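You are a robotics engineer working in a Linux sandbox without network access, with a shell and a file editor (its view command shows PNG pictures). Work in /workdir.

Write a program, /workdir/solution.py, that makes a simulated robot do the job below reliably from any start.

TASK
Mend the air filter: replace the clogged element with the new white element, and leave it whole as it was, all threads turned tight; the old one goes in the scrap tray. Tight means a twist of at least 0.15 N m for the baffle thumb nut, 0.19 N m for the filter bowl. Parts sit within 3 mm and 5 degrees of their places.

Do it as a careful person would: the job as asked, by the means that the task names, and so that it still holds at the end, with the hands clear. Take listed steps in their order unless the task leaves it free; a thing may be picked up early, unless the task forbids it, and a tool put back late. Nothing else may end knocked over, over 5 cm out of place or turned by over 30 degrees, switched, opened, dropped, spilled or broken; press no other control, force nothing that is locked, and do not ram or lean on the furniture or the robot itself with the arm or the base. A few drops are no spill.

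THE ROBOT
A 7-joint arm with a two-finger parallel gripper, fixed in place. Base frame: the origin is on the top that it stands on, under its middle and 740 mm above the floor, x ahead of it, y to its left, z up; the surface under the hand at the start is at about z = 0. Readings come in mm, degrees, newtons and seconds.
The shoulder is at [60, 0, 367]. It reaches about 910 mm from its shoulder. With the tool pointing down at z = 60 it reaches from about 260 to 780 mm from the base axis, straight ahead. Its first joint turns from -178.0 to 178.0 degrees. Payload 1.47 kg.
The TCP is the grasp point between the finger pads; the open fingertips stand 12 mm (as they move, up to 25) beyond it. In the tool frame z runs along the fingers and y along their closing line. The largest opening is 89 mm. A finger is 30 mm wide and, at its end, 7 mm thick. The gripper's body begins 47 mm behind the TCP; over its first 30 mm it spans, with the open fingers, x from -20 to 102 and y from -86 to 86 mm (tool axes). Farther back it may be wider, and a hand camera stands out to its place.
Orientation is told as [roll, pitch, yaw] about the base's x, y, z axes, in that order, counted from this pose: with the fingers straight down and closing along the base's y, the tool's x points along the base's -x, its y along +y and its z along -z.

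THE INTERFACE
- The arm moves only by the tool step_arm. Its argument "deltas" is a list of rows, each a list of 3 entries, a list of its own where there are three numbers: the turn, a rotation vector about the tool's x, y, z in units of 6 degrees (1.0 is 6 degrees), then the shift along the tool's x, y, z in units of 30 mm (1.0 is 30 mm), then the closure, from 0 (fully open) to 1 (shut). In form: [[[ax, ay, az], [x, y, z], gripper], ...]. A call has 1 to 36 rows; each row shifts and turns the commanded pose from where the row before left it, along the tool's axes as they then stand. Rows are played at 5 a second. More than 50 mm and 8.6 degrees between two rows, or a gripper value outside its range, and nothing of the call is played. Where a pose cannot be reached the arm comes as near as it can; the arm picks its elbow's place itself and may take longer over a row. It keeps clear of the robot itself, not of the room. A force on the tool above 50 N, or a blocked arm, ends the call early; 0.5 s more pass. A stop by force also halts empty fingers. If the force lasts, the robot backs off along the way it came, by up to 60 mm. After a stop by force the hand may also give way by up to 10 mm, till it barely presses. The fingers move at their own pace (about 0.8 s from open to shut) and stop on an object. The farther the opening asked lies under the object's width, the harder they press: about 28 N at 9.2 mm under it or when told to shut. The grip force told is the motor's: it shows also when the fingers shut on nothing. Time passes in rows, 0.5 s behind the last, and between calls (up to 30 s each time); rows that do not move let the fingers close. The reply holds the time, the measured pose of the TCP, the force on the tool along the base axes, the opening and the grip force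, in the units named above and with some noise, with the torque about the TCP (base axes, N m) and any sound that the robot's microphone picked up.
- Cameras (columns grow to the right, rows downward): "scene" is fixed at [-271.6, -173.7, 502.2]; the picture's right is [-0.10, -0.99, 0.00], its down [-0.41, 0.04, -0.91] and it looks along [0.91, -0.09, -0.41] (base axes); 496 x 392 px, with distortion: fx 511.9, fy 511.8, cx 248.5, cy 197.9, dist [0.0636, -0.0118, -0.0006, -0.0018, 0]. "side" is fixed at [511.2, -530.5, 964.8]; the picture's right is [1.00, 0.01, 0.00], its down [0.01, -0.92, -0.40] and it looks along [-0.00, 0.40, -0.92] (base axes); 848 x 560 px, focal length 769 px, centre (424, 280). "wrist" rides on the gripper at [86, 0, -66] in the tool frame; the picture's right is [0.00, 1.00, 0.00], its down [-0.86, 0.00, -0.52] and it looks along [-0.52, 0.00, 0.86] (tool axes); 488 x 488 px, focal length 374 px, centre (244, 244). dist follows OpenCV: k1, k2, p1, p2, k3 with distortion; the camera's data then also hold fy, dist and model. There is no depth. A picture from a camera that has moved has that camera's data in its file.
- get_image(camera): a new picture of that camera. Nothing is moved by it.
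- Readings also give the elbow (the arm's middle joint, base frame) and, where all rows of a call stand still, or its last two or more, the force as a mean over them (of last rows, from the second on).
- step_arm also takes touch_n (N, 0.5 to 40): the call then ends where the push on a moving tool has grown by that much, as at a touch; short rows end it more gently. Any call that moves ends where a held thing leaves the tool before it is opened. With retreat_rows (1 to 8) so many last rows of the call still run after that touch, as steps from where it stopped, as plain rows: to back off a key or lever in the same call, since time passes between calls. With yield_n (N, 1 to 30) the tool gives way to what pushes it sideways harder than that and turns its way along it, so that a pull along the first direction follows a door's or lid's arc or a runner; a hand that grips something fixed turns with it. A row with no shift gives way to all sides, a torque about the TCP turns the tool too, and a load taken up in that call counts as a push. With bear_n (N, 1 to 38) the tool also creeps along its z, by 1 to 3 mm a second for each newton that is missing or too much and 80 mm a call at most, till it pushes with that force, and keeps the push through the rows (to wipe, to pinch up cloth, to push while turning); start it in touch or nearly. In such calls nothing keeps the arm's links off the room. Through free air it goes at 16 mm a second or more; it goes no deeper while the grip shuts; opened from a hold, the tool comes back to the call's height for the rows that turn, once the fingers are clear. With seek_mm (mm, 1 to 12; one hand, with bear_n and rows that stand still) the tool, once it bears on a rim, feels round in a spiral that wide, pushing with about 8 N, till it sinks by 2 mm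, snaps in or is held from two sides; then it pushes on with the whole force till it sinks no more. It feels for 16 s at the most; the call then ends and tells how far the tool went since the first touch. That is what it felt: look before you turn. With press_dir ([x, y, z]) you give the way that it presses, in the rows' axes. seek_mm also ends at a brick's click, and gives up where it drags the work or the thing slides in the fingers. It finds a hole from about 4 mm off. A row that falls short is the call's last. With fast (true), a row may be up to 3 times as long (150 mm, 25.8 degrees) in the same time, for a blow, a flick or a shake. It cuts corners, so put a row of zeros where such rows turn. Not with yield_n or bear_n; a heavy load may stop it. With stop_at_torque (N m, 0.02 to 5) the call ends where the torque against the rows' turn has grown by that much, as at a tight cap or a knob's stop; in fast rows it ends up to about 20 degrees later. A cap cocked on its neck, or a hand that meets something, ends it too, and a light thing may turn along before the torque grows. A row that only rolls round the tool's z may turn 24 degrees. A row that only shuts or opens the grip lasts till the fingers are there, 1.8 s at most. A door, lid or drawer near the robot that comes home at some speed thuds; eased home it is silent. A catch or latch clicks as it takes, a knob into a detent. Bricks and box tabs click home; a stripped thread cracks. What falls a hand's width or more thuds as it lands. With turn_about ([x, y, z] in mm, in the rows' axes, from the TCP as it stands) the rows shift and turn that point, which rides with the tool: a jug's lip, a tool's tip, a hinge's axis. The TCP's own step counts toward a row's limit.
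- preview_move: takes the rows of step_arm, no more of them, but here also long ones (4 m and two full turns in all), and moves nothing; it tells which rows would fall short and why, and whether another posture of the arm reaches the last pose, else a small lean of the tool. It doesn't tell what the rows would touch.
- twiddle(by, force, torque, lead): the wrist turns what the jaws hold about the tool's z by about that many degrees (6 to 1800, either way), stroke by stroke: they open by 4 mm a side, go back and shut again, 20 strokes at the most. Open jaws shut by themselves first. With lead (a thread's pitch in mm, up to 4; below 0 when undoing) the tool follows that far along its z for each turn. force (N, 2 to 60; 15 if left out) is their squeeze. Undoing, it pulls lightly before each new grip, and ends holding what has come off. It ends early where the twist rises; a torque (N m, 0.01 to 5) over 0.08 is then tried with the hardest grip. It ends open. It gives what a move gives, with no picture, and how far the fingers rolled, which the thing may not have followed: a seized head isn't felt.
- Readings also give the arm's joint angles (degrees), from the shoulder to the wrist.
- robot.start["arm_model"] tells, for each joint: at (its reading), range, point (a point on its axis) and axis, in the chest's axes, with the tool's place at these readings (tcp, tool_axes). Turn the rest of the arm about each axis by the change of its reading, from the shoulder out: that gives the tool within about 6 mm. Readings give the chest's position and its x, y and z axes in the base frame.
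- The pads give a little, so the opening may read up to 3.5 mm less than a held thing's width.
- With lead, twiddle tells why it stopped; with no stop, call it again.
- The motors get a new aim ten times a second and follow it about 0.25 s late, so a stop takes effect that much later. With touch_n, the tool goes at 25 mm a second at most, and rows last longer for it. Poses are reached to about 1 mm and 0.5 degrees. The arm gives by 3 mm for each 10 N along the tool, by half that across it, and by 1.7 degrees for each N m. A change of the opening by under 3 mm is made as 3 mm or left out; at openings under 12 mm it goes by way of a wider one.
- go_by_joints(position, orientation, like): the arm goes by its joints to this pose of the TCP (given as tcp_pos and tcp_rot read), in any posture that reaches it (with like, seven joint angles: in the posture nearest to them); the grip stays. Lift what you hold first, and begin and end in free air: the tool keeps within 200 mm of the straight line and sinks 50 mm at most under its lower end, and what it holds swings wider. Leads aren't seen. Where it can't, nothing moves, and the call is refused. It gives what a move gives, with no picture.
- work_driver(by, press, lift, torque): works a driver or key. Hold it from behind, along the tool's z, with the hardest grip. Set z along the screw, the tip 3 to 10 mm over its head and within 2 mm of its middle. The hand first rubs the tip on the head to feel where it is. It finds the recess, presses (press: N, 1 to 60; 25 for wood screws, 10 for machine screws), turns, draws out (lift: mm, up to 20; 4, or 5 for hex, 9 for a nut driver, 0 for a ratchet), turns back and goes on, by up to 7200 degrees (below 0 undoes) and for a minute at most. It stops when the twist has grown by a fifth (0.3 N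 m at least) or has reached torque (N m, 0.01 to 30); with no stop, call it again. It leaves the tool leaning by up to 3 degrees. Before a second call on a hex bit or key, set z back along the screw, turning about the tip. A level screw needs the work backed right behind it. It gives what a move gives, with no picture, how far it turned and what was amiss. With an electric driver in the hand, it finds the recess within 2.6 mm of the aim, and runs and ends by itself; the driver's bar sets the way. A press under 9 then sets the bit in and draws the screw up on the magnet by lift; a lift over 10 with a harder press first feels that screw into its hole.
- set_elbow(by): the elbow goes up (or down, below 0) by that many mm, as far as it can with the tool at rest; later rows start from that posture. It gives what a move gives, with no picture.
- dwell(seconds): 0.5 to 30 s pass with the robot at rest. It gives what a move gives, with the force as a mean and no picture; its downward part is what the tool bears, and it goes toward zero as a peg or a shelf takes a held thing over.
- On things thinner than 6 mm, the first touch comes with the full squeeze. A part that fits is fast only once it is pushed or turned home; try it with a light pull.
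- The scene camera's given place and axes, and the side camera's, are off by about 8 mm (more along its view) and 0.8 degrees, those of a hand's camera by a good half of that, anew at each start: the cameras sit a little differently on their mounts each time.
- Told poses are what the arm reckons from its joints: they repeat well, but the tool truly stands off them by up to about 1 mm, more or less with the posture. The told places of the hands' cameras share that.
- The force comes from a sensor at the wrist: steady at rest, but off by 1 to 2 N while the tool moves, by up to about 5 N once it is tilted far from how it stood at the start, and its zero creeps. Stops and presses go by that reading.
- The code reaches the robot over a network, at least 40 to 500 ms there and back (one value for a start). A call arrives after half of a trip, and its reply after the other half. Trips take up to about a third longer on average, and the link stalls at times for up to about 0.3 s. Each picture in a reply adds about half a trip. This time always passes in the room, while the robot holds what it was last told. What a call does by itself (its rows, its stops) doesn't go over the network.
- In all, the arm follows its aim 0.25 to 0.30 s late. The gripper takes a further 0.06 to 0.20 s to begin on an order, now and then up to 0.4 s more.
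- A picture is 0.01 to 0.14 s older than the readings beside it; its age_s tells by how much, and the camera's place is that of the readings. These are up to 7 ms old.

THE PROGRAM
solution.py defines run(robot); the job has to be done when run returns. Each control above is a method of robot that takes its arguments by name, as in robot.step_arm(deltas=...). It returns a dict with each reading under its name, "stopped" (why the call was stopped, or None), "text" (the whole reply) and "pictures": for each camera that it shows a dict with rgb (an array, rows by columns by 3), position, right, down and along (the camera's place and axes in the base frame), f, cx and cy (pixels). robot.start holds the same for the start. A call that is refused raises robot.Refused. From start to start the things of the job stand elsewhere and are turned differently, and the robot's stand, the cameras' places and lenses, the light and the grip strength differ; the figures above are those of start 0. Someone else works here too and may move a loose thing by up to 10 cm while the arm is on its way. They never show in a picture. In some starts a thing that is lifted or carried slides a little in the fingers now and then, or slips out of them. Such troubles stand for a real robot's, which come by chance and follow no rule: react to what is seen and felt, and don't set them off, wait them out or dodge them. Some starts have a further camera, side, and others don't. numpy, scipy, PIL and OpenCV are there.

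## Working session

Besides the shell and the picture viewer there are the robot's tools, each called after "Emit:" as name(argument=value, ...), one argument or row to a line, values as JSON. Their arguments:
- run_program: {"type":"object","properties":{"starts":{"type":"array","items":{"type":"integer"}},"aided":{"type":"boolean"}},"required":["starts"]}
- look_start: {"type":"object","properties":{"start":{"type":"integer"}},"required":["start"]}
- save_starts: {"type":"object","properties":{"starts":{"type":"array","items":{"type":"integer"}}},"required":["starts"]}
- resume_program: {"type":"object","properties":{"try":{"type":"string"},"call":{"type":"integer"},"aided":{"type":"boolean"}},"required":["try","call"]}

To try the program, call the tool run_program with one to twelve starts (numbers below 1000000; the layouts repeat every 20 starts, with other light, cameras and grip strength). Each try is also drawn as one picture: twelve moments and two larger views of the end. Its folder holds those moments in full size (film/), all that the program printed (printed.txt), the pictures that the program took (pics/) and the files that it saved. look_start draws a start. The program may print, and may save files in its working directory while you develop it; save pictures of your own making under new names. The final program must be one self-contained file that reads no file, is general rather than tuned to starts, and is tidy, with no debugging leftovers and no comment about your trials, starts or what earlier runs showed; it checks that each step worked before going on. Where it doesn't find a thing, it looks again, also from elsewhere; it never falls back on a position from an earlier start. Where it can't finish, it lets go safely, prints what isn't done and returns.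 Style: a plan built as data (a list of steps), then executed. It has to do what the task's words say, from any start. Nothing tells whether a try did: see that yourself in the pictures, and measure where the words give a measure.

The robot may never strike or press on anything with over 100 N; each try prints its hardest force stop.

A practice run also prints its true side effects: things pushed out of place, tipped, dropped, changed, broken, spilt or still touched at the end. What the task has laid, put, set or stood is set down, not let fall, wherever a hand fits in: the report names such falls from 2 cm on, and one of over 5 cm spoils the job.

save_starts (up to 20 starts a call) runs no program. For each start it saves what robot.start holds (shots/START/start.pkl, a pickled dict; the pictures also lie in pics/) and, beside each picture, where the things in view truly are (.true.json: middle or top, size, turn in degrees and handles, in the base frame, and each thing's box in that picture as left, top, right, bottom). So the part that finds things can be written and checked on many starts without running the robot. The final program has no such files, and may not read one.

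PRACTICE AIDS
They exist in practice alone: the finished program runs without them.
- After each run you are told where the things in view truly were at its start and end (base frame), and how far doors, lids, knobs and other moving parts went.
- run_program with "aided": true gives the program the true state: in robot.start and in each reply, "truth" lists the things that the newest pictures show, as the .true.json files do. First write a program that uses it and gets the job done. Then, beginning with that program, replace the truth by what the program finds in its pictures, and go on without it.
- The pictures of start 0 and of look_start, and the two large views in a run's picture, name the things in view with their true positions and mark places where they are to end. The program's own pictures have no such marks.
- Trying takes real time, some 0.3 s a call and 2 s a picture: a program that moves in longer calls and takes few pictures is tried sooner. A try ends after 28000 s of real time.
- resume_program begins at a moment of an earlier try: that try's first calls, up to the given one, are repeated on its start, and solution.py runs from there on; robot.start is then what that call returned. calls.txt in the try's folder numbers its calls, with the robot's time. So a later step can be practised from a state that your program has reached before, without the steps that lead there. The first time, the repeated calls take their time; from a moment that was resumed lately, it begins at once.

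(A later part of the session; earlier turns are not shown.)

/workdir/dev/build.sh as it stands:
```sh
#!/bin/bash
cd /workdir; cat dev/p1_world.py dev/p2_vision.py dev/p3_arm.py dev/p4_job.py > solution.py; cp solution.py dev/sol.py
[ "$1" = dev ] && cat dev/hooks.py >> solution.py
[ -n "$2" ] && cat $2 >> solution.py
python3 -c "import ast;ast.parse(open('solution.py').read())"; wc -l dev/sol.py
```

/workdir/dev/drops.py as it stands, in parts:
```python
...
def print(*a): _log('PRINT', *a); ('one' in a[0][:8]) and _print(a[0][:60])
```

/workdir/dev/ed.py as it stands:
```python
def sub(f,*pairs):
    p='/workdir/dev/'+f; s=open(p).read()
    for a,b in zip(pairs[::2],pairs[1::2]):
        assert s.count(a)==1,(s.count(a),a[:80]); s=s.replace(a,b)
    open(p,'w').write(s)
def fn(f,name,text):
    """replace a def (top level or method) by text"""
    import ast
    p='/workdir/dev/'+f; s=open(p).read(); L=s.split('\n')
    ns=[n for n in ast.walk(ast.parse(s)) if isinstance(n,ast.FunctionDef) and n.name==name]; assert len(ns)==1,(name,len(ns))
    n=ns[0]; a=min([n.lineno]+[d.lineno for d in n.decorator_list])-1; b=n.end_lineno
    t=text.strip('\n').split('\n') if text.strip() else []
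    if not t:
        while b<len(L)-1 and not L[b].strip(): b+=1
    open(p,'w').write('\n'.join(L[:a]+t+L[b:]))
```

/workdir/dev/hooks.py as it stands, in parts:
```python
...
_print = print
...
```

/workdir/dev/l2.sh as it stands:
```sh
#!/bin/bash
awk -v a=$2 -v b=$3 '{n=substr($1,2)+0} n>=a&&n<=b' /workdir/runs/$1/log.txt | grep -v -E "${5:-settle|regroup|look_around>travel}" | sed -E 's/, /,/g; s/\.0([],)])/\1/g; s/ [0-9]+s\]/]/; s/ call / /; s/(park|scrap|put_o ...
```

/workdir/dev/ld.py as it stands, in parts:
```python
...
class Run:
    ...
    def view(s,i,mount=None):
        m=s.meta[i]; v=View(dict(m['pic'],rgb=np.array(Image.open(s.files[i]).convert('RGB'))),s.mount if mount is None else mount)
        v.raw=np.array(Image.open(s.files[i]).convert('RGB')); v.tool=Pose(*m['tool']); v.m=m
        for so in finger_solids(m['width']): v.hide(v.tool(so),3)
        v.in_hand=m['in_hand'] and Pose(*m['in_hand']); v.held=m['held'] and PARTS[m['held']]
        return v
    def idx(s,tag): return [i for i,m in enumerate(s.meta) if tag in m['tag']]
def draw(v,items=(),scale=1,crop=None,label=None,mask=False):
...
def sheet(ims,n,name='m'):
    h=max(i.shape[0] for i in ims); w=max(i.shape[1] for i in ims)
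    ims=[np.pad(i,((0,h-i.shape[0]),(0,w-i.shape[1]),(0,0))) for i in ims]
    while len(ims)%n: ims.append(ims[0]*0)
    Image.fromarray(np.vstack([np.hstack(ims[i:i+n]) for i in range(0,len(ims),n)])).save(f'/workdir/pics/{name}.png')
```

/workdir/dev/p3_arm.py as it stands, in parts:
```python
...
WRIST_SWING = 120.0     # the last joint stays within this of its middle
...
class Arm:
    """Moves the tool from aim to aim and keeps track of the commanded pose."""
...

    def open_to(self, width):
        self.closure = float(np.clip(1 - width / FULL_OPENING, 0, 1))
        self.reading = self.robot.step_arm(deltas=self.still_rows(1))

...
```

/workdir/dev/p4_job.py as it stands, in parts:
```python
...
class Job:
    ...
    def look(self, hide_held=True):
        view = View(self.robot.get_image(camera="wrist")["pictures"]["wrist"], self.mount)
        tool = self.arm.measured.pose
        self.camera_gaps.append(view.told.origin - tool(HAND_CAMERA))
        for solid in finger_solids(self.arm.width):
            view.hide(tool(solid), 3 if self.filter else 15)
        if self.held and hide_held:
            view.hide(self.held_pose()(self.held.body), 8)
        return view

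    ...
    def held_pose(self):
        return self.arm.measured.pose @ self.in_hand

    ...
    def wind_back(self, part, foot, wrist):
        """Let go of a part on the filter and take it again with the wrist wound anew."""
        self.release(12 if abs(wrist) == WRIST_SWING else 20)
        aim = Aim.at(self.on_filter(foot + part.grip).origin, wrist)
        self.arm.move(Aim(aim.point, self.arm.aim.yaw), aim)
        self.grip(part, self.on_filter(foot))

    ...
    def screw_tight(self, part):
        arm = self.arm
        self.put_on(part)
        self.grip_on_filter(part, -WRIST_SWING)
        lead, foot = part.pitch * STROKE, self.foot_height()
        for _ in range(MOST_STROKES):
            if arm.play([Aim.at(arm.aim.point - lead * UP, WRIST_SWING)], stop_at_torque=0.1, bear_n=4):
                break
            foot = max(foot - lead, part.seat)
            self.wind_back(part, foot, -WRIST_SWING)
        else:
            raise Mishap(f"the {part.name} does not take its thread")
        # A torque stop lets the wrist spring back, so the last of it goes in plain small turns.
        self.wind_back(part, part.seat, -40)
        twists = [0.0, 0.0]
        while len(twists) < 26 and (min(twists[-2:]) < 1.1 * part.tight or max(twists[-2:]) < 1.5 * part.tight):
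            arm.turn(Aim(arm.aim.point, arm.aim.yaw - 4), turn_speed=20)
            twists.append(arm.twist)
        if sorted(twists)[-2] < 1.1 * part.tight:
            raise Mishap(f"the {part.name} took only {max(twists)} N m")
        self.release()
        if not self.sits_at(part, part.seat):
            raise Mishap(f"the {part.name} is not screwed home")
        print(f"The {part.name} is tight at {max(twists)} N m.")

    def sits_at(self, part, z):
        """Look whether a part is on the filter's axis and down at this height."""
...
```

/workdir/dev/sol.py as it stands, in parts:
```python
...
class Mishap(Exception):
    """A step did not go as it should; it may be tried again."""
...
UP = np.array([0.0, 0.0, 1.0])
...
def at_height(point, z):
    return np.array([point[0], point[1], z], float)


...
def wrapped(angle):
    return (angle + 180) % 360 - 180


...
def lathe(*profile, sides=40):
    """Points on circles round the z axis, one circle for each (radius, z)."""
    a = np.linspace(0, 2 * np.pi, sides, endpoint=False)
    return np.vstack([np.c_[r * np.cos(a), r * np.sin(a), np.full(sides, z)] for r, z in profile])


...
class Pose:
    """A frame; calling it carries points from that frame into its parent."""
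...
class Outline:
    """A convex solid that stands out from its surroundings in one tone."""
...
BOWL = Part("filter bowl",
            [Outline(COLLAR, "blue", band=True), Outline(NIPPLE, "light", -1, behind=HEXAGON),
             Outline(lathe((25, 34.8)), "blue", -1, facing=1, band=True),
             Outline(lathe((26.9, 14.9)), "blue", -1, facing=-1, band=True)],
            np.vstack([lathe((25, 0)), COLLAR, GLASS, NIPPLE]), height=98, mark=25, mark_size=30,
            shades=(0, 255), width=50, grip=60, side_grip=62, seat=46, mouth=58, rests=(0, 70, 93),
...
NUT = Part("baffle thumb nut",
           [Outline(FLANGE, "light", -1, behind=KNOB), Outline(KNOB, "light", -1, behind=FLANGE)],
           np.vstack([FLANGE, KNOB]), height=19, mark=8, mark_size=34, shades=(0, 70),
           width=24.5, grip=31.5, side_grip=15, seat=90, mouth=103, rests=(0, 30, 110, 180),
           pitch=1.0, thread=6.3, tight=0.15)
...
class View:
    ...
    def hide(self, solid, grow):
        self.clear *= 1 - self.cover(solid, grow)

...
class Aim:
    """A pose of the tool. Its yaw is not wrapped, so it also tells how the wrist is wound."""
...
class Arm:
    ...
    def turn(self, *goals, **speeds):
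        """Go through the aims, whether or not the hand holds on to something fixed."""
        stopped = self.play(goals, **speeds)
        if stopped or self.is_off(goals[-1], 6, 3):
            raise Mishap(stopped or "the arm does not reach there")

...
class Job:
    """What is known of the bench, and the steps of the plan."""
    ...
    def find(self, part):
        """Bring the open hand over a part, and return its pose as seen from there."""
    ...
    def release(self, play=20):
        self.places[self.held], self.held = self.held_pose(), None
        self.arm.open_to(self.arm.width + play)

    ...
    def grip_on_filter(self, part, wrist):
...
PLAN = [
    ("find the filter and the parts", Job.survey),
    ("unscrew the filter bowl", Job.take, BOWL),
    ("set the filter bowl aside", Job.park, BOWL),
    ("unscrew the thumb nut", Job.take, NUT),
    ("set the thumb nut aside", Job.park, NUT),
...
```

Emit:
run_program(
  starts=[35,39,30,26],
  aided=true,
)

```text
start 35: the program ran to its end; ended at 620 s after 386 calls; force stops 0; side effects: none; picture: runs/021_start35/film.png
truly, at the start (base frame, mm): white element middle [549.0, -90.0, 18.0], turned -145.0 degrees; baffle thumb nut middle [495.0, -156.0, 99.0], turned -45.0 degrees; filter bowl middle [495.0, -156.0, 95.0], turned -45.0 degrees; clogged element middle [495.0, -156.0, 72.0], turned -45.0 degrees; scrap tray top [385.0, 11.0, 4.0], turned 135.0 degrees
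truly, at the end (base frame, mm): white element middle [495.0, -156.0, 72.0], turned -64.0 degrees; baffle thumb nut middle [495.0, -156.0, 99.0], turned -165.0 degrees; filter bowl middle [495.0, -156.0, 95.0], turned -24.0 degrees; clogged element middle [384.0, 8.0, 22.0], turned -3.0 degrees; scrap tray top [385.0, 11.0, 4.0], turned 135.0 degrees; leaflet middle [679.0, -12.0, 133.0], turned -49.0 degrees; scrap tray middle [385.0, 11.0, 15.0], turned -45.0 degrees
initially filter bowl -0.34/-45 -0.34/-44 -0.34/-43 -0.34/-42 -0.34/-41 -0.32/-40 -0.33/-39 -0.33/-38 -0.31/-37 -0.3/-36 -0.28/-35 -0.28/-34
initially baffle thumb nut -0.19/-45 -0.17/-44 -0.16/-42 -0.09/-42 -0.13/-40 -0.13/-40 -0.11/-38 -0.1/-37 -0.09/-36 -0.09/-35 -0.02/-34 -0.07/-33
[263] The baffle thumb nut is tight at 0.26 N m.
after baffle thumb nut -0.26/-167 -0.27/-167 -0.24/-167 -0.15/-167 -0.2/-167 -0.18/-167 -0.14/-167 -0.15/-167 -0.17/-167 -0.18/-167 -0.15/-166 -0.09/-166
[300] The baffle thumb nut is tight at 0.27 N m.
[344] The filter bowl is tight at 0.32 N m.
after filter bowl -0.29/-21 -0.27/-20 -0.26/-19 -0.24/-18 -0.24/-17 -0.22/-16 -0.21/-15 -0.19/-14 -0.18/-13 -0.16/-12 -0.16/-11 -0.14/-10
[381] The filter bowl is tight at 0.34 N m.
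[386] Done: the filter has its new element and is screwed tight.

start 39: the program ran to its end; ended at 726 s after 456 calls; force stops 0; side effects: none; picture: runs/021_start39/film.png
truly, at the start (base frame, mm): white element middle [542.0, -178.0, 18.0], turned -100.0 degrees; baffle thumb nut middle [460.0, -120.0, 99.0], turned -45.0 degrees; filter bowl middle [460.0, -120.0, 95.0], turned -45.0 degrees; clogged element middle [460.0, -120.0, 72.0], turned -45.0 degrees; scrap tray top [350.0, 46.0, 4.0], turned 135.0 degrees
truly, at the end (base frame, mm): white element middle [460.0, -121.0, 72.0], turned -91.0 degrees; baffle thumb nut middle [460.0, -120.0, 99.0], turned -104.0 degrees; filter bowl middle [460.0, -120.0, 95.0], turned -155.0 degrees; clogged element middle [348.0, 43.0, 22.0], turned -10.0 degrees; scrap tray top [350.0, 46.0, 4.0], turned 135.0 degrees; leaflet middle [688.0, -58.0, 133.0], turned -56.0 degrees; scrap tray middle [350.0, 46.0, 15.0], turned -45.0 degrees
initially filter bowl -0.35/-45 -0.35/-44 -0.34/-43 -0.33/-42 -0.34/-42 -0.32/-42 -0.35/-42 -0.35/-41 -0.35/-40 -0.35/-39 -0.34/-38 -0.32/-37
initially baffle thumb nut -0.18/-44 -0.14/-43 -0.16/-42 -0.09/-41 -0.08/-41 -0.14/-39 -0.11/-39 -0.1/-38 -0.1/-37 -0.1/-36 -0.07/-35 -0.06/-34
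[179] Trouble: the white element is no longer between the fingers.
[196] Trouble: stopped in row 8: the held thing left the tool; the commanded pose is now the measured one.
[237] Trouble: stopped in row 17: the held thing left the tool; the commanded pose is now the measured one.
[330] The baffle thumb nut is tight at 0.24 N m.
after baffle thumb nut -0.2/-102 -0.12/-100 -0.19/-100 -0.12/-98 -0.15/-98 -0.12/-97 -0.15/-95 -0.09/-95 -0.14/-94 -0.08/-93 -0.1/-91 -0.11/-91
[368] The baffle thumb nut is tight at 0.23 N m.
[414] The filter bowl is tight at 0.31 N m.
after filter bowl -0.3/-150 -0.29/-149 -0.29/-148 -0.28/-147 -0.26/-146 -0.25/-145 -0.24/-144 -0.21/-143 -0.2/-142 -0.18/-141 -0.18/-140 -0.14/-139
[452] The filter bowl is tight at 0.34 N m.
[456] Done: the filter has its new element and is screwed tight.

start 30: the program ran to its end; ended at 604 s after 381 calls; force stops 0; side effects: none; picture: runs/021_start30/film.png
truly, at the start (base frame, mm): white element middle [362.0, -623.0, 18.0], turned 47.0 degrees; baffle thumb nut middle [290.0, -410.0, 99.0], turned -90.0 degrees; filter bowl middle [290.0, -410.0, 95.0], turned -90.0 degrees; clogged element middle [290.0, -410.0, 72.0], turned -90.0 degrees; scrap tray top [330.0, -215.0, 4.0], turned 90.0 degrees; leaflet middle [544.0, -352.0, 133.0], turned -82.0 degrees; scrap tray middle [330.0, -215.0, 15.0], turned -90.0 degrees; fuse cover middle [340.0, -65.0, 16.0], turned -6.0 degrees
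truly, at the end (base frame, mm): white element middle [291.0, -410.0, 72.0], turned 50.0 degrees; baffle thumb nut middle [290.0, -410.0, 99.0], turned -86.0 degrees; filter bowl middle [290.0, -410.0, 95.0], turned -78.0 degrees; clogged element middle [329.0, -215.0, 22.0], turned -48.0 degrees; scrap tray top [330.0, -215.0, 4.0], turned 90.0 degrees; leaflet middle [544.0, -352.0, 133.0], turned -82.0 degrees; scrap tray middle [330.0, -215.0, 15.0], turned -90.0 degrees
initially filter bowl -0.29/-90 -0.28/-90 -0.26/-90 -0.35/-89 -0.35/-88 -0.33/-87 -0.34/-86 -0.35/-85 -0.34/-84 -0.32/-83 -0.33/-83 -0.3/-81
initially baffle thumb nut -0.13/-90 -0.12/-88 -0.15/-88 -0.16/-87 -0.15/-86 -0.02/-85 -0.11/-84 -0.11/-83 -0.11/-82 -0.09/-81 -0.07/-80 -0.07/-79
[256] The baffle thumb nut is tight at 0.25 N m.
after baffle thumb nut -0.18/-85 -0.2/-84 -0.18/-84 -0.18/-82 -0.15/-82 -0.13/-80 -0.08/-79 -0.13/-78 -0.12/-78 -0.05/-77 -0.04/-76 -0.1/-75
[294] The baffle thumb nut is tight at 0.23 N m.
[340] The filter bowl is tight at 0.3 N m.
after filter bowl -0.31/-77 -0.29/-76 -0.26/-75 -0.26/-74 -0.22/-73 -0.23/-72 -0.2/-71 -0.2/-70 -0.18/-69 -0.18/-68 -0.15/-67 -0.14/-66
[375] The filter bowl is tight at 0.31 N m.
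[381] Done: the filter has its new element and is screwed tight.

start 26: the program ran to its end; ended at 602 s after 385 calls; force stops 0; side effects: none; picture: runs/021_start26/film.png
truly, at the start (base frame, mm): white element middle [688.0, 242.0, 18.0], turned -172.0 degrees; baffle thumb nut middle [560.0, 240.0, 99.0], turned 0.0 degrees; filter bowl middle [560.0, 240.0, 95.0], turned 0.0 degrees; clogged element middle [560.0, 240.0, 72.0], turned 0.0 degrees; scrap tray top [365.0, 280.0, 4.0], turned 180.0 degrees
truly, at the end (base frame, mm): white element middle [561.0, 240.0, 72.0], turned -168.0 degrees; baffle thumb nut middle [560.0, 240.0, 99.0], turned 1.0 degrees; filter bowl middle [560.0, 240.0, 95.0], turned -102.0 degrees; clogged element middle [365.0, 281.0, 22.0], turned 37.0 degrees; scrap tray top [365.0, 280.0, 4.0], turned 180.0 degrees; leaflet middle [464.0, 519.0, 133.0], turned -7.0 degrees; scrap tray middle [365.0, 280.0, 15.0], turned 0.0 degrees
initially filter bowl -0.36/0 -0.34/1 -0.35/2 -0.36/3 -0.34/4 -0.35/5 -0.34/6 -0.32/7 -0.32/8 -0.31/9 -0.29/10 -0.27/11
initially baffle thumb nut -0.19/1 -0.09/2 -0.17/3 -0.12/3 -0.11/5 -0.14/5 -0.08/6 -0.1/7 -0.07/8 -0.08/10 -0.06/11 -0.04/12
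[262] The baffle thumb nut is tight at 0.24 N m.
after baffle thumb nut -0.21/2 -0.14/2 -0.19/4 -0.16/4 -0.09/5 -0.12/6 -0.08/7 -0.15/8 -0.13/9 -0.07/10 -0.07/11 -0.08/12
[299] The baffle thumb nut is tight at 0.23 N m.
[346] The filter bowl is tight at 0.33 N m.
after filter bowl -0.35/-105 -0.35/-104 -0.34/-103 -0.33/-102 -0.3/-101 -0.3/-100 -0.28/-99 -0.27/-98 -0.24/-97 -0.23/-96 -0.21/-95 -0.21/-94
[381] The filter bowl is tight at 0.31 N m.
[385] Done: the filter has its new element and is screwed tight.
```

```bash
cd /workdir; cat > dev/brk.py <<'E'

_tight = Job.screw_tight
def _probe(j, part, label, n, step):
    arm = j.arm; j.grip_on_filter(part, -40); out = []; y0 = _S['truth'][part.name]['yaw']
    for k in range(n):
        arm.turn(Aim(arm.aim.point, arm.aim.yaw + step), turn_speed=5 * abs(step))
        out.append(f"{100 * arm.twist:.0f}/{wrapped(_S['truth'][part.name]['yaw'] - y0):.0f}")
    _print(label, ' '.join(out), arm.reading['grasp_force']); j.release()
def _test(j, part):
    j.find(part); _probe(j, part, 'undo', 8, 4); _probe(j, part, 'on', 36, -4); _probe(j, part, 'undo', 26, 2)
PLAN[3:] = [('x', _test, NUT)]
E
dev/build.sh dev dev/brk.py
```

```text
1417 dev/sol.py
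```

Emit:
run_program(
  starts=[35,39,30,26,42,25],
  aided=true,
)

```text
start 35: the program ran to its end; ended at 170 s after 133 calls; force stops 0; side effects: none; picture: runs/022_start35/film.png
truly, at the start (base frame, mm): white element middle [549.0, -90.0, 18.0], turned -145.0 degrees; baffle thumb nut middle [495.0, -156.0, 99.0], turned -45.0 degrees; filter bowl middle [495.0, -156.0, 95.0], turned -45.0 degrees; clogged element middle [495.0, -156.0, 72.0], turned -45.0 degrees; scrap tray top [385.0, 11.0, 4.0], turned 135.0 degrees
truly, at the end (base frame, mm): white element middle [549.0, -90.0, 18.0], turned -145.0 degrees; baffle thumb nut middle [495.0, -156.0, 99.0], turned -37.0 degrees; filter bowl middle [611.0, -274.0, 49.0], turned -171.0 degrees; clogged element middle [495.0, -156.0, 72.0], turned -45.0 degrees; scrap tray top [385.0, 11.0, 4.0], turned 135.0 degrees; leaflet middle [679.0, -12.0, 133.0], turned -49.0 degrees; scrap tray middle [385.0, 11.0, 15.0], turned -45.0 degrees; fuse cover middle [286.0, 124.0, 16.0], turned 39.0 degrees; orange terminal block middle [188.0, 138.0, 17.0], turned -45.0 degrees; green terminal block middle [220.0, 171.0, 17.0], turned -45.0 degrees; grey terminal block middle [253.0, 203.0, 17.0], turned -45.0 degrees; parts holder middle [244.0, 194.0, 7.0], turned -45.0 degrees
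undo -14/3 -9/7 -8/11 -4/15 -3/19 -2/23 -1/27 -2/31 27.6
on 2/-4 3/-8 4/-12 4/-16 9/-20 11/-24 18/-28 20/-32 20/-36 27/-38 24/-38 16/-38 14/-38 23/-38 29/-39 20/-42 44/-44 35/-45 30/-45 23/-45 21/-45 11/-45 19/-45 32/-45 28/-45 29/-45 28/-45 22/-45 18/-45 11/-46 18/-46 31/-46 28/-46 28/-46 26/-46 20/-46 28.2
undo -31/0 -32/0 -29/0 -27/0 -25/1 -24/1 -23/1 -12/1 -11/1 -15/1 -3/1 -14/1 -21/1 -28/1 -33/1 -37/3 -32/5 -30/7 -26/9 -24/11 -21/13 -16/15 -18/17 -13/19 -14/21 -9/23 27.6
[133] Done: the filter has its new element and is screwed tight.

start 39: the program ran to its end; ended at 183 s after 138 calls; force stops 0; side effects: none; picture: runs/022_start39/film.png
truly, at the start (base frame, mm): white element middle [542.0, -178.0, 18.0], turned -100.0 degrees; baffle thumb nut middle [460.0, -120.0, 99.0], turned -45.0 degrees; filter bowl middle [460.0, -120.0, 95.0], turned -45.0 degrees; clogged element middle [460.0, -120.0, 72.0], turned -45.0 degrees; scrap tray top [350.0, 46.0, 4.0], turned 135.0 degrees
truly, at the end (base frame, mm): white element middle [542.0, -178.0, 18.0], turned -100.0 degrees; baffle thumb nut middle [460.0, -120.0, 99.0], turned -33.0 degrees; filter bowl middle [449.0, 144.0, 49.0], turned 118.0 degrees; clogged element middle [460.0, -120.0, 72.0], turned -45.0 degrees; scrap tray top [350.0, 46.0, 4.0], turned 135.0 degrees; scrap tray middle [350.0, 46.0, 15.0], turned -45.0 degrees; leaflet middle [688.0, -58.0, 133.0], turned -56.0 degrees; fuse cover middle [251.0, 159.0, 16.0], turned 39.0 degrees; grey terminal block middle [218.0, 239.0, 17.0], turned -45.0 degrees; parts holder middle [209.0, 230.0, 7.0], turned -45.0 degrees
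undo -9/0 -17/3 -12/6 -8/11 -3/15 -3/19 -1/23 1/27 28.2
on -1/-4 1/-8 6/-12 9/-17 13/-20 14/-24 15/-28 22/-32 34/-36 32/-37 24/-37 19/-37 16/-37 12/-37 7/-37 16/-37 30/-38 30/-38 27/-38 15/-38 18/-38 12/-38 11/-38 21/-38 34/-39 29/-39 19/-39 18/-39 11/-39 2/-39 21/-39 33/-39 31/-39 21/-39 23/-39 16/-39 28.0
undo -23/0 -22/0 -27/0 -25/0 -13/0 -17/0 -16/0 -7/0 -13/0 -6/0 -5/0 -15/0 -25/0 -30/1 -33/1 -25/3 -23/5 -21/7 -17/9 -20/11 -9/13 -15/15 -15/17 -9/19 -5/21 -7/23 27.8
[138] Done: the filter has its new element and is screwed tight.

start 30: the program ran to its end; ended at 171 s after 135 calls; force stops 0; side effects: none; picture: runs/022_start30/film.png
truly, at the start (base frame, mm): white element middle [362.0, -623.0, 18.0], turned 47.0 degrees; baffle thumb nut middle [290.0, -410.0, 99.0], turned -90.0 degrees; filter bowl middle [290.0, -410.0, 95.0], turned -90.0 degrees; clogged element middle [290.0, -410.0, 72.0], turned -90.0 degrees; scrap tray top [330.0, -215.0, 4.0], turned 90.0 degrees; leaflet middle [544.0, -352.0, 133.0], turned -82.0 degrees; scrap tray middle [330.0, -215.0, 15.0], turned -90.0 degrees; fuse cover middle [340.0, -65.0, 16.0], turned -6.0 degrees
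truly, at the end (base frame, mm): white element middle [362.0, -623.0, 18.0], turned 47.0 degrees; baffle thumb nut middle [290.0, -410.0, 100.0], turned -76.0 degrees; filter bowl middle [246.0, -560.0, 49.0], turned 139.0 degrees; clogged element middle [290.0, -410.0, 72.0], turned -90.0 degrees; scrap tray top [330.0, -215.0, 4.0], turned 90.0 degrees; scrap tray middle [330.0, -215.0, 15.0], turned -90.0 degrees; leaflet middle [544.0, -352.0, 133.0], turned -82.0 degrees; fuse cover middle [340.0, -65.0, 16.0], turned -6.0 degrees; orange terminal block middle [281.0, 15.0, 17.0], turned -90.0 degrees; green terminal block middle [327.0, 15.0, 17.0], turned -90.0 degrees; grey terminal block middle [373.0, 15.0, 17.0], turned -90.0 degrees; parts holder middle [360.0, 15.0, 7.0], turned -90.0 degrees
undo -17/0 -13/4 -11/8 -5/12 -5/16 -4/20 -2/24 -2/28 22.7
on -2/-4 -1/-8 2/-12 7/-16 2/-20 15/-24 16/-28 14/-32 34/-36 32/-38 26/-38 19/-38 15/-38 13/-38 6/-38 12/-38 20/-38 25/-39 24/-39 19/-39 7/-39 6/-39 4/-39 23/-39 29/-39 28/-39 20/-39 17/-39 13/-39 7/-39 17/-39 31/-39 26/-40 26/-40 11/-40 16/-40 22.6
undo -29/0 -27/0 -19/1 -20/1 -19/1 -13/1 -18/1 -17/1 -8/1 -7/1 -9/1 -25/1 -31/1 -37/2 -29/3 -24/5 -19/7 -20/9 -17/12 -12/13 -16/16 -13/17 -13/20 -6/22 -8/24 -6/26 22.7
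[135] Done: the filter has its new element and is screwed tight.

start 26: the program ran to its end; ended at 168 s after 132 calls; force stops 0; side effects: none; picture: runs/022_start26/film.png
truly, at the start (base frame, mm): white element middle [688.0, 242.0, 18.0], turned -172.0 degrees; baffle thumb nut middle [560.0, 240.0, 99.0], turned 0.0 degrees; filter bowl middle [560.0, 240.0, 95.0], turned 0.0 degrees; clogged element middle [560.0, 240.0, 72.0], turned 0.0 degrees; scrap tray top [365.0, 280.0, 4.0], turned 180.0 degrees
truly, at the end (base frame, mm): white element middle [688.0, 242.0, 18.0], turned -172.0 degrees; baffle thumb nut middle [560.0, 240.0, 99.0], turned 8.0 degrees; filter bowl middle [500.0, 345.0, 49.0], turned -38.0 degrees; clogged element middle [560.0, 240.0, 72.0], turned 0.0 degrees; scrap tray top [365.0, 280.0, 4.0], turned 180.0 degrees; scrap tray middle [365.0, 280.0, 15.0], turned 0.0 degrees; leaflet middle [464.0, 519.0, 133.0], turned -7.0 degrees; fuse cover middle [215.0, 290.0, 16.0], turned 84.0 degrees; green terminal block middle [135.0, 277.0, 17.0], turned 0.0 degrees; grey terminal block middle [135.0, 323.0, 17.0], turned 0.0 degrees; parts holder middle [135.0, 310.0, 7.0], turned 0.0 degrees
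undo -8/0 -19/0 -7/4 -11/8 -8/12 -4/16 3/20 -4/24 22.6
on 4/-4 -2/-8 6/-12 4/-16 7/-20 13/-24 24/-28 21/-31 24/-34 25/-34 16/-34 19/-34 12/-34 7/-34 20/-34 32/-34 27/-34 21/-35 15/-35 14/-35 11/-35 8/-35 24/-35 32/-35 17/-35 18/-35 18/-35 11/-35 10/-35 14/-35 17/-35 26/-35 21/-35 15/-36 16/-36 3/-36 22.6
undo -35/0 -31/1 -29/1 -27/1 -25/1 -23/1 -14/1 -11/1 -16/1 -13/1 -12/1 -8/1 -13/1 -19/1 -26/1 -31/2 -32/3 -30/4 -24/6 -24/8 -20/11 -19/12 -18/14 -14/16 -13/18 -6/20 22.5
[132] Done: the filter has its new element and is screwed tight.

start 42: the program ran to its end; ended at 175 s after 142 calls; force stops 0; side effects: none; picture: runs/022_start42/film.png
truly, at the start (base frame, mm): white element middle [246.0, -680.0, 18.0], turned -49.0 degrees; baffle thumb nut middle [290.0, -510.0, 99.0], turned -90.0 degrees; filter bowl middle [290.0, -510.0, 95.0], turned -90.0 degrees; clogged element middle [290.0, -510.0, 72.0], turned -90.0 degrees; scrap tray top [330.0, -315.0, 4.0], turned 90.0 degrees; scrap tray middle [330.0, -315.0, 15.0], turned -90.0 degrees
truly, at the end (base frame, mm): white element middle [246.0, -680.0, 18.0], turned -49.0 degrees; baffle thumb nut middle [290.0, -510.0, 100.0], turned -53.0 degrees; filter bowl middle [455.0, -300.0, 49.0], turned 80.0 degrees; clogged element middle [290.0, -510.0, 72.0], turned -90.0 degrees; scrap tray top [330.0, -315.0, 4.0], turned 90.0 degrees; scrap tray middle [330.0, -315.0, 15.0], turned -90.0 degrees; leaflet middle [554.0, -587.0, 133.0], turned -88.0 degrees; fuse cover middle [340.0, -165.0, 16.0], turned -6.0 degrees; orange terminal block middle [281.0, -85.0, 17.0], turned -90.0 degrees; green terminal block middle [327.0, -85.0, 17.0], turned -90.0 degrees; grey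 terminal block middle [373.0, -85.0, 17.0], turned -90.0 degrees; parts holder middle [360.0, -85.0, 7.0], turned -90.0 degrees
undo -6/0 -5/0 -16/2 -11/6 -8/10 -5/15 -4/18 -2/22 26.2
on 4/-4 6/-8 7/-11 10/-16 18/-20 14/-23 29/-27 36/-31 30/-32 22/-32 16/-32 10/-32 14/-32 7/-32 20/-32 31/-32 25/-32 23/-33 16/-33 9/-33 10/-33 14/-33 28/-33 32/-33 27/-33 17/-33 16/-33 10/-33 5/-33 21/-33 32/-33 28/-33 23/-33 15/-34 15/-34 10/-34 25.3
undo -28/1 -35/1 -29/3 -21/5 -18/7 -23/9 -20/11 -18/13 -16/15 -14/17 -13/19 -8/21 -5/23 -5/25 -4/27 -4/29 -4/31 1/33 -2/35 -1/37 -2/39 -1/42 1/43 -3/45 -2/47 -1/49 25.6
[142] Done: the filter has its new element and is screwed tight.

start 25: the program ran to its end; ended at 318 s after 225 calls; force stops 0; side effects: none; picture: runs/022_start25/film.png
truly, at the start (base frame, mm): white element middle [553.0, -149.0, 18.0], turned -113.0 degrees; baffle thumb nut middle [495.0, -85.0, 99.0], turned -45.0 degrees; filter bowl middle [495.0, -85.0, 95.0], turned -45.0 degrees; clogged element middle [495.0, -85.0, 72.0], turned -45.0 degrees; scrap tray top [385.0, 81.0, 4.0], turned 135.0 degrees; leaflet middle [596.0, 177.0, 133.0], turned -47.0 degrees; beige fuse middle [306.0, 327.0, 16.0], turned 45.0 degrees; fuse cover middle [286.0, 194.0, 16.0], turned 39.0 degrees; red fuse middle [281.0, 302.0, 16.0], turned 45.0 degrees; grey terminal block middle [253.0, 274.0, 17.0], turned -45.0 degrees; scrap tray middle [385.0, 81.0, 15.0], turned -45.0 degrees; parts holder middle [244.0, 265.0, 7.0], turned -45.0 degrees; green terminal block middle [220.0, 242.0, 17.0], turned -45.0 degrees; orange terminal block middle [188.0, 209.0, 17.0], turned -45.0 degrees; leaflet middle [262.0, 573.0, 133.0], turned -45.0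 degrees
truly, at the end (base frame, mm): white element middle [553.0, -149.0, 18.0], turned -113.0 degrees; baffle thumb nut middle [495.0, -85.0, 100.0], turned -28.0 degrees; filter bowl middle [643.0, -255.0, 49.0], turned 97.0 degrees; clogged element middle [495.0, -85.0, 72.0], turned -45.0 degrees; scrap tray top [385.0, 81.0, 4.0], turned 135.0 degrees; scrap tray middle [385.0, 81.0, 15.0], turned -45.0 degrees; leaflet middle [596.0, 177.0, 133.0], turned -47.0 degrees; fuse cover middle [286.0, 194.0, 16.0], turned 39.0 degrees; orange terminal block middle [188.0, 209.0, 17.0], turned -45.0 degrees; green terminal block middle [220.0, 242.0, 17.0], turned -45.0 degrees; grey terminal block middle [253.0, 274.0, 17.0], turned -45.0 degrees; parts holder middle [244.0, 265.0, 7.0], turned -45.0 degrees
[60] Trouble: there is no free place for the filter bowl.
[63] Trouble: stopped in row 13: the held thing left the tool; the commanded pose is now the measured one.
undo -16/3 -9/7 -6/11 -4/15 -4/19 1/23 -2/28 -2/31 25.7
on 2/-4 -3/-8 4/-12 -4/-16 5/-20 5/-24 16/-28 13/-32 23/-35 32/-39 30/-41 28/-41 18/-41 19/-41 12/-41 7/-41 11/-41 29/-41 26/-42 22/-42 22/-42 6/-42 8/-42 2/-42 20/-42 31/-42 29/-42 23/-42 18/-42 15/-42 10/-42 13/-42 22/-42 31/-42 27/-43 21/-43 26.1
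undo -23/0 -22/1 -19/1 -16/1 -14/1 -9/1 -11/1 -4/1 -13/1 -17/1 -26/1 -32/1 -35/2 -29/4 -26/6 -19/8 -18/10 -20/12 -11/14 -15/16 -13/18 -11/20 -7/23 -7/25 -1/27 -5/29 26.2
[225] Done: the filter has its new element and is screwed tight.
```

```bash
cd /workdir; dev/l2.sh 022_start25 1 66 190 'settle|take_off|PIC' | cut -c1-190
```

```text
[1] survey [428.2,246.7,399.4] [0,0,0] F[-0.1,0.4,-0.2] w 89.0 0.1 
[2] survey [486.8,-85.8,400.1] [0,-0.3,108.8] F[0.1,0,0.2] w 89.0 0.0 
[3] survey>look_around>travel [487.7,-85.1,340] [-0.3,0.3,48.7] F[-0.2,0.2,0.3] w 89.0 0.0 
[5] survey>look_around>travel [487.8,-85.3,340.5] [0,0.1,168.7] F[0,0.2,0.2] w 89.0 0.0 
[7] survey>look_around>travel [487.8,-84.8,340.2] [0.2,-0.4,-71.2] F[-0.2,-0.1,0.1] w 89.0 0.1 
[8] SEE calib ([495.5,-85.4,46],0,135) [-2.01,2.03,-7.29,-0.31,0.1,0.06] 0.98 true ([495,-85,95],46,0)
[9] survey [496.1,-84.9,340.1] [0.2,-0.4,-71.5] F[-0.2,0,0.3] w 89.0 0.1 
[10] survey>look_around>travel [496.5,-86.1,179.5] [0,-0.3,-71] F[0.1,-0.2,0.8] w 89.0 0.0 
[11] survey>look_around>travel [495.8,-85.7,178.7] [0,-0.3,-70.9] F[-0.4,0.3,0.1] w 89.0 0.1 
[13] survey>look_around>travel [495.8,-85.4,178.5] [0,-0.2,168.5] F[-0.2,0.2,0.1] w 89.0 0.1 
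[15] survey>look_around>travel [495.5,-85.7,178.8] [-0.1,-0.2,48.5] F[-0.1,0.1,0.5] w 89.0 0.0 
[16] SEE calib ([495.3,-85.3,46],0,135) [-2.13,3.52,-7.31,-0.1,0.12,0.07] 0.95 true ([495,-85,95],46,0)
[16] SEE leaflet ([536.8,110.9,0],0,-47)
[16] SEE tray ([386.2,81.9,0],0,135) true [385,81,15]
[16] SEE spot white ([552.7,-150.2,-0],0,-7) true ([553,-149,18],0,0)
[17] take>find>travel [496.2,-85.1,175.6] [0,0,178.9] F[0,0,0.1] w 89.0 0.1 
[18] take>find>travel [494.4,-85.9,175.6] [0,0,178.9] F[-0.2,-0.2,0.5] w 89.0 0.0 
[19] SEE spot bowl ([495.4,-85.3,46.3],0,0) true ([495,-85,95],46,0)
[35] park>first_free>travel [641.9,-256.4,179.4] [0.2,0,156.3] F[-0.3,-0.2,-0.1] w 49.3 24.4 ([640,-256,145],96,0)
[36] park>first_free>travel [642.1,-254.9,180.8] [0.2,0,156.3] F[-0.4,-0.3,-0.3] w 49.3 24.0 ([641,-254,146],97,0)
[38] park>first_free>travel [685.7,-128.2,181.1] [-0.1,0.1,168.4] F[-0.3,-0.1,-0.1] w 49.3 23.9 ([684,-128,146],97,0)
[39] park>first_free>travel [685.3,-129.1,180.3] [-0.1,0.1,168.4] F[-0.1,-0.2,0] w 49.3 24.0 ([684,-129,145],96,0)
[41] park>first_free>travel [527.6,31.2,180.5] [0,0,-86.5] F[-0.1,-0.4,-0.4] w 49.3 24.3 ([528,30,145],96,0)
[43] park>first_free>travel [600.7,-43.1,180.3] [-0.1,0,175.6] F[-0.1,-0.4,-0.1] w 49.3 24.2 ([600,-43,140],91,0)
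[45] park>first_free>travel [589,-266.7,180] [-0.2,-0.2,153.2] F[-0.4,-0.4,0] w 49.3 24.7 ([588,-266,140],91,0)
[47] park>first_free>travel [663.8,-192.5,179.3] [0.1,0,162.4] F[0,-0.4,-0.2] w 49.3 24.5 ([663,-192,139],90,0)
[49] park>first_free>travel [642.9,-86.4,180.2] [0.1,0.1,-178.3] F[0,0.1,0.2] w 49.3 24.3 ([642,-86,140],91,0)
[51] park>first_free>travel [420.6,-10.5,179.8] [0,-0.1,178.3] F[-0.4,-0.1,0] w 49.3 24.6 ([419,-10,140],91,0)
[53] park>first_free>travel [463.4,31.5,179.9] [0.2,-0.1,144.3] F[0.2,0.1,-0.5] w 49.3 24.6 ([462,33,140],91,0)
[55] park>first_free>travel [430.9,-149,180.1] [0,0,177.9] F[-0.2,-0.3,-0.1] w 49.3 24.3 ([430,-149,140],91,0)
[57] park>first_free>travel [399,-95.4,180] [-0.2,-0.2,-125.9] F[-0.3,-0.2,-0.5] w 49.3 24.1 ([398,-96,140],91,0)
[59] park>first_free>travel [495.6,84.4,179.6] [0,0.1,70.9] F[-0.4,-0.3,-0.1] w 48.6 24.7 ([496,86,137],88,0)
[60] PRINT Trouble: there is no free place for the bowl.
[61] regroup [495.4,84.2,179.8] [0,0.1,71] F[-0.2,-0.4,-0.3] w 48.6 24.7 ([496,85,137],88,0)
[62] regroup [495.4,84.2,179.8] [0,0.1,71] F[-0.3,-0.3,-0.3] w 48.6 24.5 ([496,85,137],88,0)
[63] park>first_free>travel [578,-107.8,205.5] [-0.1,0.2,119] F[-0.3,-0.2,0.2] w 0.0 4.9 stopped in row 13: the held thing left the tool; the commanded pose is now the measured one ([697,-92
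[63] PRINT Trouble: stopped in row 13: the held thing left the tool; the commanded pose is now the measured one.
[64] regroup [577.9,-107.8,205.3] [-0.1,0.2,119] F[-0.3,-0.3,0.1] w 0.0 19.6 ([704,-76,26],-15,93)
[65] regroup>open_to [577.9,-107.7,205.3] [-0.1,0.2,119] F[-0.3,-0.2,0] w 14.7 0.0 
[66] regroup [577.9,-107.7,205.3] [-0.1,0.2,119] F[-0.4,-0.3,0.1] w 14.7 0.0 
```

```bash
cd /workdir; dev/l2.sh 022_start25 20 35 220 'settle|PIC'; cat > dev/t1.py <<'E'
from ld import *
r=Run('022_start25')
ims=[]
for i in r.idx('first_free')[:4:3]:
    v=r.view(i); v.hide((v.tool@v.in_hand)(BOWL.body),8)
    ims.append(draw(v,[([Outline(lathe((rr,0)),'light') for rr in (12,25,36)],Pose(at_height(v.tool.origin,0)),(255,255,0))],mask=True,label=str(i)))
sheet(ims,2)
E
cd dev; python3 t1.py
```

```text
[20] take>take_off>grip_on_filter>straddle>open_to [494.5,-85.9,175.6] [0,0,178.9] F[-0.3,-0.2,0.3] w 70.1 0.0 
[21] take>take_off>grip_on_filter>straddle>travel [494.8,-85.2,179.7] [0,0,48.7] F[-0.2,0,0.5] w 70.1 0.0 
[22] take>take_off>grip_on_filter>straddle>feel [494.6,-85.6,106.2] [0,0,48.8] F[-0.2,0,0.4] w 70.1 0.1 
[23] take>take_off>grip_on_filter>grip>open_to [494.4,-85.5,106.3] [0,0,48.8] F[-0.1,-0.1,0.6] w 49.9 25.1 
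[24] take>take_off [494.6,-84.3,108.1] [0,0.1,-70.6] F[1.2,2.6,-0.2] w 49.9 25.1 ([495,-85,97],48,0)
[25] take>take_off>wind_back>release>open_to [494.1,-85.2,108.2] [0,0.1,-71.1] F[-0.1,0,0.3] w 62.1 0.1 
[26] take>take_off>wind_back [494.2,-85.9,108.3] [0.2,-0.1,48.8] F[-0.3,0.3,0.6] w 62.1 0.0 
[27] take>take_off>wind_back>grip>open_to [494.4,-85.7,108.4] [0.2,-0.1,48.9] F[-0.4,0.2,0.4] w 49.3 25.3 
[28] take>take_off [494.5,-84.2,110.5] [0.2,0,-71.1] F[0.7,2.2,0.8] w 49.3 25.5 ([495,-85,99],50,0)
[29] take>take_off>wind_back>release>open_to [495,-85.6,110.3] [0.1,0,-71.1] F[-0.4,0,0.1] w 61.4 0.0 
[30] take>take_off>wind_back [495.2,-85.9,110.8] [0.1,-0.1,48.7] F[-0.5,0.2,0.3] w 61.4 0.0 
[31] take>take_off>wind_back>grip>open_to [494.3,-85.6,110.7] [0.1,-0.1,48.9] F[-0.4,0,0.4] w 49.9 25.8 
[32] take>take_off [494.6,-84.7,112.4] [0.1,0.2,-70.9] F[-1.2,1.7,2.1] w 49.9 25.7 ([495,-85,101],52,0)
[33] take>take_off>feel [494,-85.8,121.7] [0.1,0.1,-71] F[-0.5,0,-0.3] w 49.6 26.4 ([494,-86,111],61,1)
[34] take>take_off>lift>feel [494.5,-85.8,183.3] [0.1,0.1,-71] F[-0.4,-0.2,-0.2] w 49.6 25.5 ([495,-87,151],101,2)
[35] park>first_free>travel [641.9,-256.4,179.4] [0.2,0,156.3] F[-0.3,-0.2,-0.1] w 49.3 24.4 ([640,-256,145],96,0)
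```

View /workdir/pics/m.png

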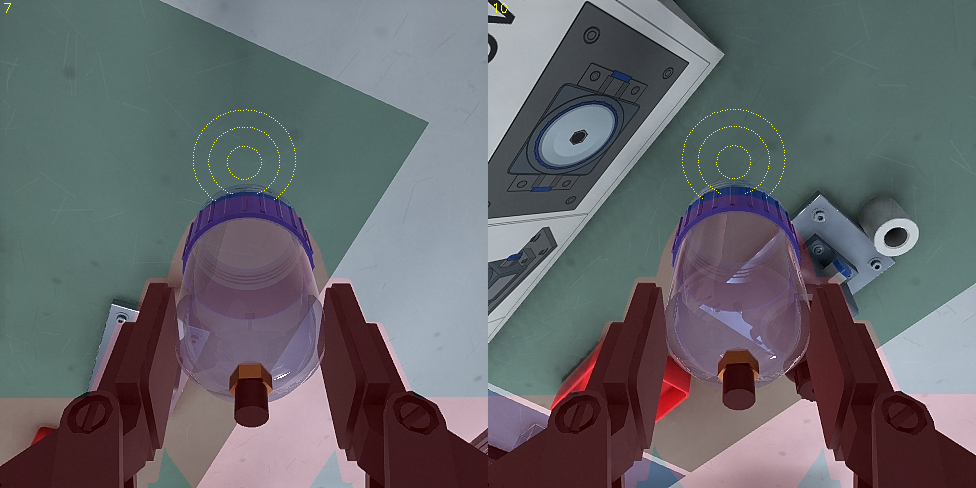

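```bash
cd /workdir/dev; cat > e.py <<'E'
from ed import *
J='p4_job.py'
sub(J,'''            view.hide(self.held_pose()(self.held.body), 8)
''','''            body = self.held_pose()(self.held.body)
            view.hide(np.vstack([body, body - self.sag * UP]), 8)
''',
'''        # A torque stop lets the wrist spring back, so the last of it goes in plain small turns.
        self.wind_back(part, part.seat, -40)
        twists = [0.0, 0.0]
        while len(twists) < 26 and (min(twists[-2:]) < 1.1 * part.tight or max(twists[-2:]) < 1.5 * part.tight):
            arm.turn(Aim(arm.aim.point, arm.aim.yaw - 4), turn_speed=20)
            twists.append(arm.twist)
        if sorted(twists)[-2] < 1.1 * part.tight:
            raise Mishap(f"the {part.name} took only {max(twists)} N m")
        self.release()
        if not self.sits_at(part, part.seat):
            raise Mishap(f"the {part.name} is not screwed home")
        print(f"The {part.name} is tight at {max(twists)} N m.")
''','''        self.wind_back(part, part.seat, -50)
        torque = arm.tighten(part.tight + 0.1)
        self.release()
        if torque < part.tight + 0.04:
            raise Mishap(f"the {part.name} took only {torque:.2f} N m")
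        if not self.sits_at(part, part.seat):
            raise Mishap(f"the {part.name} is not screwed home")
        print(f"The {part.name} is tight at {torque:.2f} N m.")
''')
sub('p3_arm.py','''    def open_to(self, width):''','''    def tighten(self, torque):
        """Turn clockwise until the torque holds for two readings; returns the most that held.

        A torque stop lets the wrist spring back, so this goes in plain small turns.
        """
        last = held = 0.0
        while held < torque and self.aim.wrist < WRIST_SWING / 2:
            self.turn(Aim(self.aim.point, self.aim.yaw - 3), turn_speed=20)
            last, held = self.twist, max(held, (last + self.twist) / 2)
        return held

    def open_to(self, width):''')
E
python3 e.py; cd ..
dev/l2.sh 021_start39 168 262 200 'look_around|PIC|regroup|find>travel|open_to' | grep -v "settle.* 0\.[0-6][0-9]* true" | cut -c1-200 | head -70
```

```text
[168] scrap>is_scrapped>locate_tray>travel [347.8,43.5,192.4] [0.1,0.1,-161.6] F[-0.1,-0.1,0.3] w 49.9 0.0 
[169] scrap>is_scrapped>locate_tray>travel [348.3,42.3,192] [0.1,-0.1,-161.8] F[-0.3,-0.1,-0.2] w 49.9 0.1 
[170] SEE tray ([348,42.4,0],0,135) true [350,46,15]
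[170] settle clogged ([348.2,41.3,4],0,27) 0.87 true ([348,43,22],4,0)
[170] SEE spot clogged ([348.2,41.3,4],0,27) true ([348,43,22],4,0)
[173] settle white ([541.9,-178.9,-0],0,5) 0.98 true ([542,-178,18],0,0)
[173] SEE spot white ([541.9,-178.9,-0],0,5) true ([542,-178,18],0,0)
[175] pick_up>straddle>travel [543,-178.8,71.5] [0.1,0.2,139.4] F[0.2,0.2,0] w 49.9 0.0 
[176] pick_up>straddle>travel [541.5,-178.8,70.7] [-0.1,-0.2,139.9] F[-0.7,0.1,-0.1] w 49.9 0.1 
[177] pick_up>straddle>feel [541.2,-179,38.2] [-0.1,-0.2,139.9] F[0,0.1,0.3] w 49.9 0.1 
[178] pick_up>straddle [541.8,-178.3,37.8] [0.2,0.2,139.4] F[-0.4,-0.1,-0.1] w 49.9 0.0 
[179] PRINT Trouble: the white is no longer between the fingers.
[186] settle white ([535.2,-247,0],0,6) 0.95 true ([535,-246,18],0,0)
[186] SEE spot white ([535.2,-247,0],0,6) true ([535,-246,18],0,0)
[189] settle white ([535.3,-246.6,0],0,5) 0.97 true ([535,-246,18],0,0)
[189] SEE spot white ([535.3,-246.6,0],0,5) true ([535,-246,18],0,0)
[191] pick_up>straddle>travel [535.1,-245.9,71.2] [-0.1,0,152.8] F[-0.2,0,-0.3] w 49.9 0.0 
[192] pick_up>straddle>feel [534.5,-246.2,37.9] [0,0.1,152.8] F[-0.2,-0.2,0] w 49.9 0.0 
[193] settle white ([535.3,-246.4,-0],0,9) 0.77 true ([535,-246,18],0,0)
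[195] pick_up>lift>feel [534,-246.2,50.1] [-0.1,0.1,152.7] F[-0.2,-0.1,-0.3] w 28.7 27.8 ([534,-247,30],12,0)
[196] put_on>travel [516.1,-216.9,164] [0,0,155.1] F[0.1,-0.2,-0.5] w 0.0 23.0 heard: thud stopped in row 8: the held thing left the tool; the commanded pose is now the measured one ([549,-253,18],0,0
[196] PRINT Trouble: stopped in row 8: the held thing left the tool; the commanded pose is now the measured one.
[207] settle white ([548.8,-254.4,-0],0,-4) 0.98 true ([549,-253,18],0,0)
[207] SEE spot white ([548.8,-254.4,-0],0,-4) true ([549,-253,18],0,0)
[209] settle white ([548.8,-254,-0],0,-3) 0.96 true ([549,-253,18],0,0)
[209] SEE spot white ([548.8,-254,-0],0,-3) true ([549,-253,18],0,0)
[211] settle white ([548.7,-253.9,-0],0,-4) 0.96 true ([549,-253,18],0,0)
[211] SEE spot white ([548.7,-253.9,-0],0,-4) true ([549,-253,18],0,0)
[213] pick_up>straddle>travel [548.9,-253.3,71.5] [0.1,0,152.6] F[-0.5,0.1,-0.1] w 49.9 0.0 
[214] pick_up>straddle>feel [548.6,-253.3,38.1] [0.1,0,152.6] F[-0.3,-0.2,-0.2] w 49.9 0.0 
[215] settle white ([549.1,-253.8,-0],0,-9) 0.76 true ([549,-253,18],0,0)
[217] pick_up>lift>feel [548.1,-253.4,49.8] [0.1,0.1,152.6] F[-0.3,-0.3,-0.5] w 29.3 28.0 ([548,-254,30],12,0)
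[218] put_on>travel [458.4,-121.3,164.2] [0,0.1,163.2] F[-0.4,-0.6,-0.2] w 29.3 27.8 ([459,-122,144],126,0)
[219] put_on>travel [459.1,-119.7,163.9] [0,0.1,163.2] F[-0.2,-0.5,-0.4] w 29.3 27.8 ([459,-120,144],126,0)
[220] SEE held white True [0.4,-0,38.1] [0.002,0.002,-1] ([459.7,-120.4,125.8],0.1,2) true ([459,-120,144],126,0)
[221] put_on>sink_to>lower_to>feel [459.5,-119.8,92.2] [-0.1,0.1,163.3] F[-0.2,0.3,0.4] w 29.3 28.0 stopped in row 20: the force on the tool changed by as much as was asked; the commanded pose now lie
[222] put_on>sink_to>press [459.5,-120.2,92.2] [0,0.1,163.3] F[-1.5,1.4,7.8] w 29.3 28.0 ([460,-121,72],54,0)
[224] put_on>sits_at>travel [458.4,-120.4,121.2] [0,0.1,163.2] F[-0.3,-0.4,0] w 49.3 0.1 
[225] put_on>sits_at>travel [460,-120.3,124.5] [-0.1,0.1,163.2] F[-0.1,-0.4,-0.2] w 49.3 0.1 
[226] settle white ([459.7,-121.1,54.4],0,0) 0.89 true ([460,-121,72],54,0)
[229] settle nut ([586,-311.2,-0],0,7) 1.0 true ([586,-310,10],0,0)
[229] SEE spot nut ([586,-311.2,-0],0,7) true ([586,-310,10],0,0)
[231] pick_up>straddle>travel [585.4,-310.8,53.4] [0,-0.1,149.3] F[-0.4,-0.2,-0.3] w 44.1 0.1 
[232] pick_up>straddle>feel [585.3,-310.3,30.7] [0,-0.2,149.3] F[-0.2,-0.4,-0.3] w 44.1 0.0 
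[233] pick_up>straddle [586.5,-311.2,31] [0,-0.1,149.3] F[-0.2,-0.1,-0.2] w 44.1 0.2 
[234] settle nut ([585.8,-310.6,-0],0,3) 0.89 true ([586,-310,10],0,0)
[236] pick_up>lift>feel [586.2,-311.3,43.7] [0,-0.1,149.3] F[-0.3,-0.5,-0.6] w 24.1 27.6 ([585,-311,22],12,0)
[237] put_on>travel [509.5,-196.3,152.5] [0.2,0,-131] F[-0.3,-0.1,-0.3] w 0.0 23.3 heard: thud stopped in row 17: the held thing left the tool; the commanded pose is now the measured one ([528,-221,10
[237] PRINT Trouble: stopped in row 17: the held thing left the tool; the commanded pose is now the measured one.
[251] settle nut ([527.6,-222.6,-0],0,20) 0.98 true ([528,-221,10],0,0)
[251] SEE spot nut ([527.6,-222.6,-0],0,20) true ([528,-221,10],0,0)
[253] settle nut ([527.4,-222.2,-0],0,23) 1.0 true ([528,-221,10],0,0)
[253] SEE spot nut ([527.4,-222.2,-0],0,23) true ([528,-221,10],0,0)
[255] settle nut ([527.4,-222.3,-0],0,35) 1.0 true ([528,-221,10],0,0)
[255] SEE spot nut ([527.4,-222.3,-0],0,35) true ([528,-221,10],0,0)
[257] pick_up>straddle>travel [528.1,-221.4,54.8] [0,0.1,154.5] F[-0.3,-0.4,-0.3] w 44.1 0.1 
[258] pick_up>straddle>travel [527.2,-221.7,53.2] [0,0.1,154.5] F[-0.1,0,-0.4] w 44.1 0.0 
[259] pick_up>straddle>feel [527.3,-222,31.1] [0,0.1,154.5] F[-0.5,-0.3,-0.1] w 44.1 0.0 
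[260] settle nut ([527.3,-221.8,-0],0,35) 0.94 true ([528,-221,10],0,0)
[262] pick_up>lift>feel [527.3,-221.7,43.4] [0,0.1,154.5] F[-0.2,0,-0.4] w 24.1 28.1 ([528,-222,22],12,0)
```

```bash
cd /workdir; dev/build.sh dev
```

```text
1425 dev/sol.py
```

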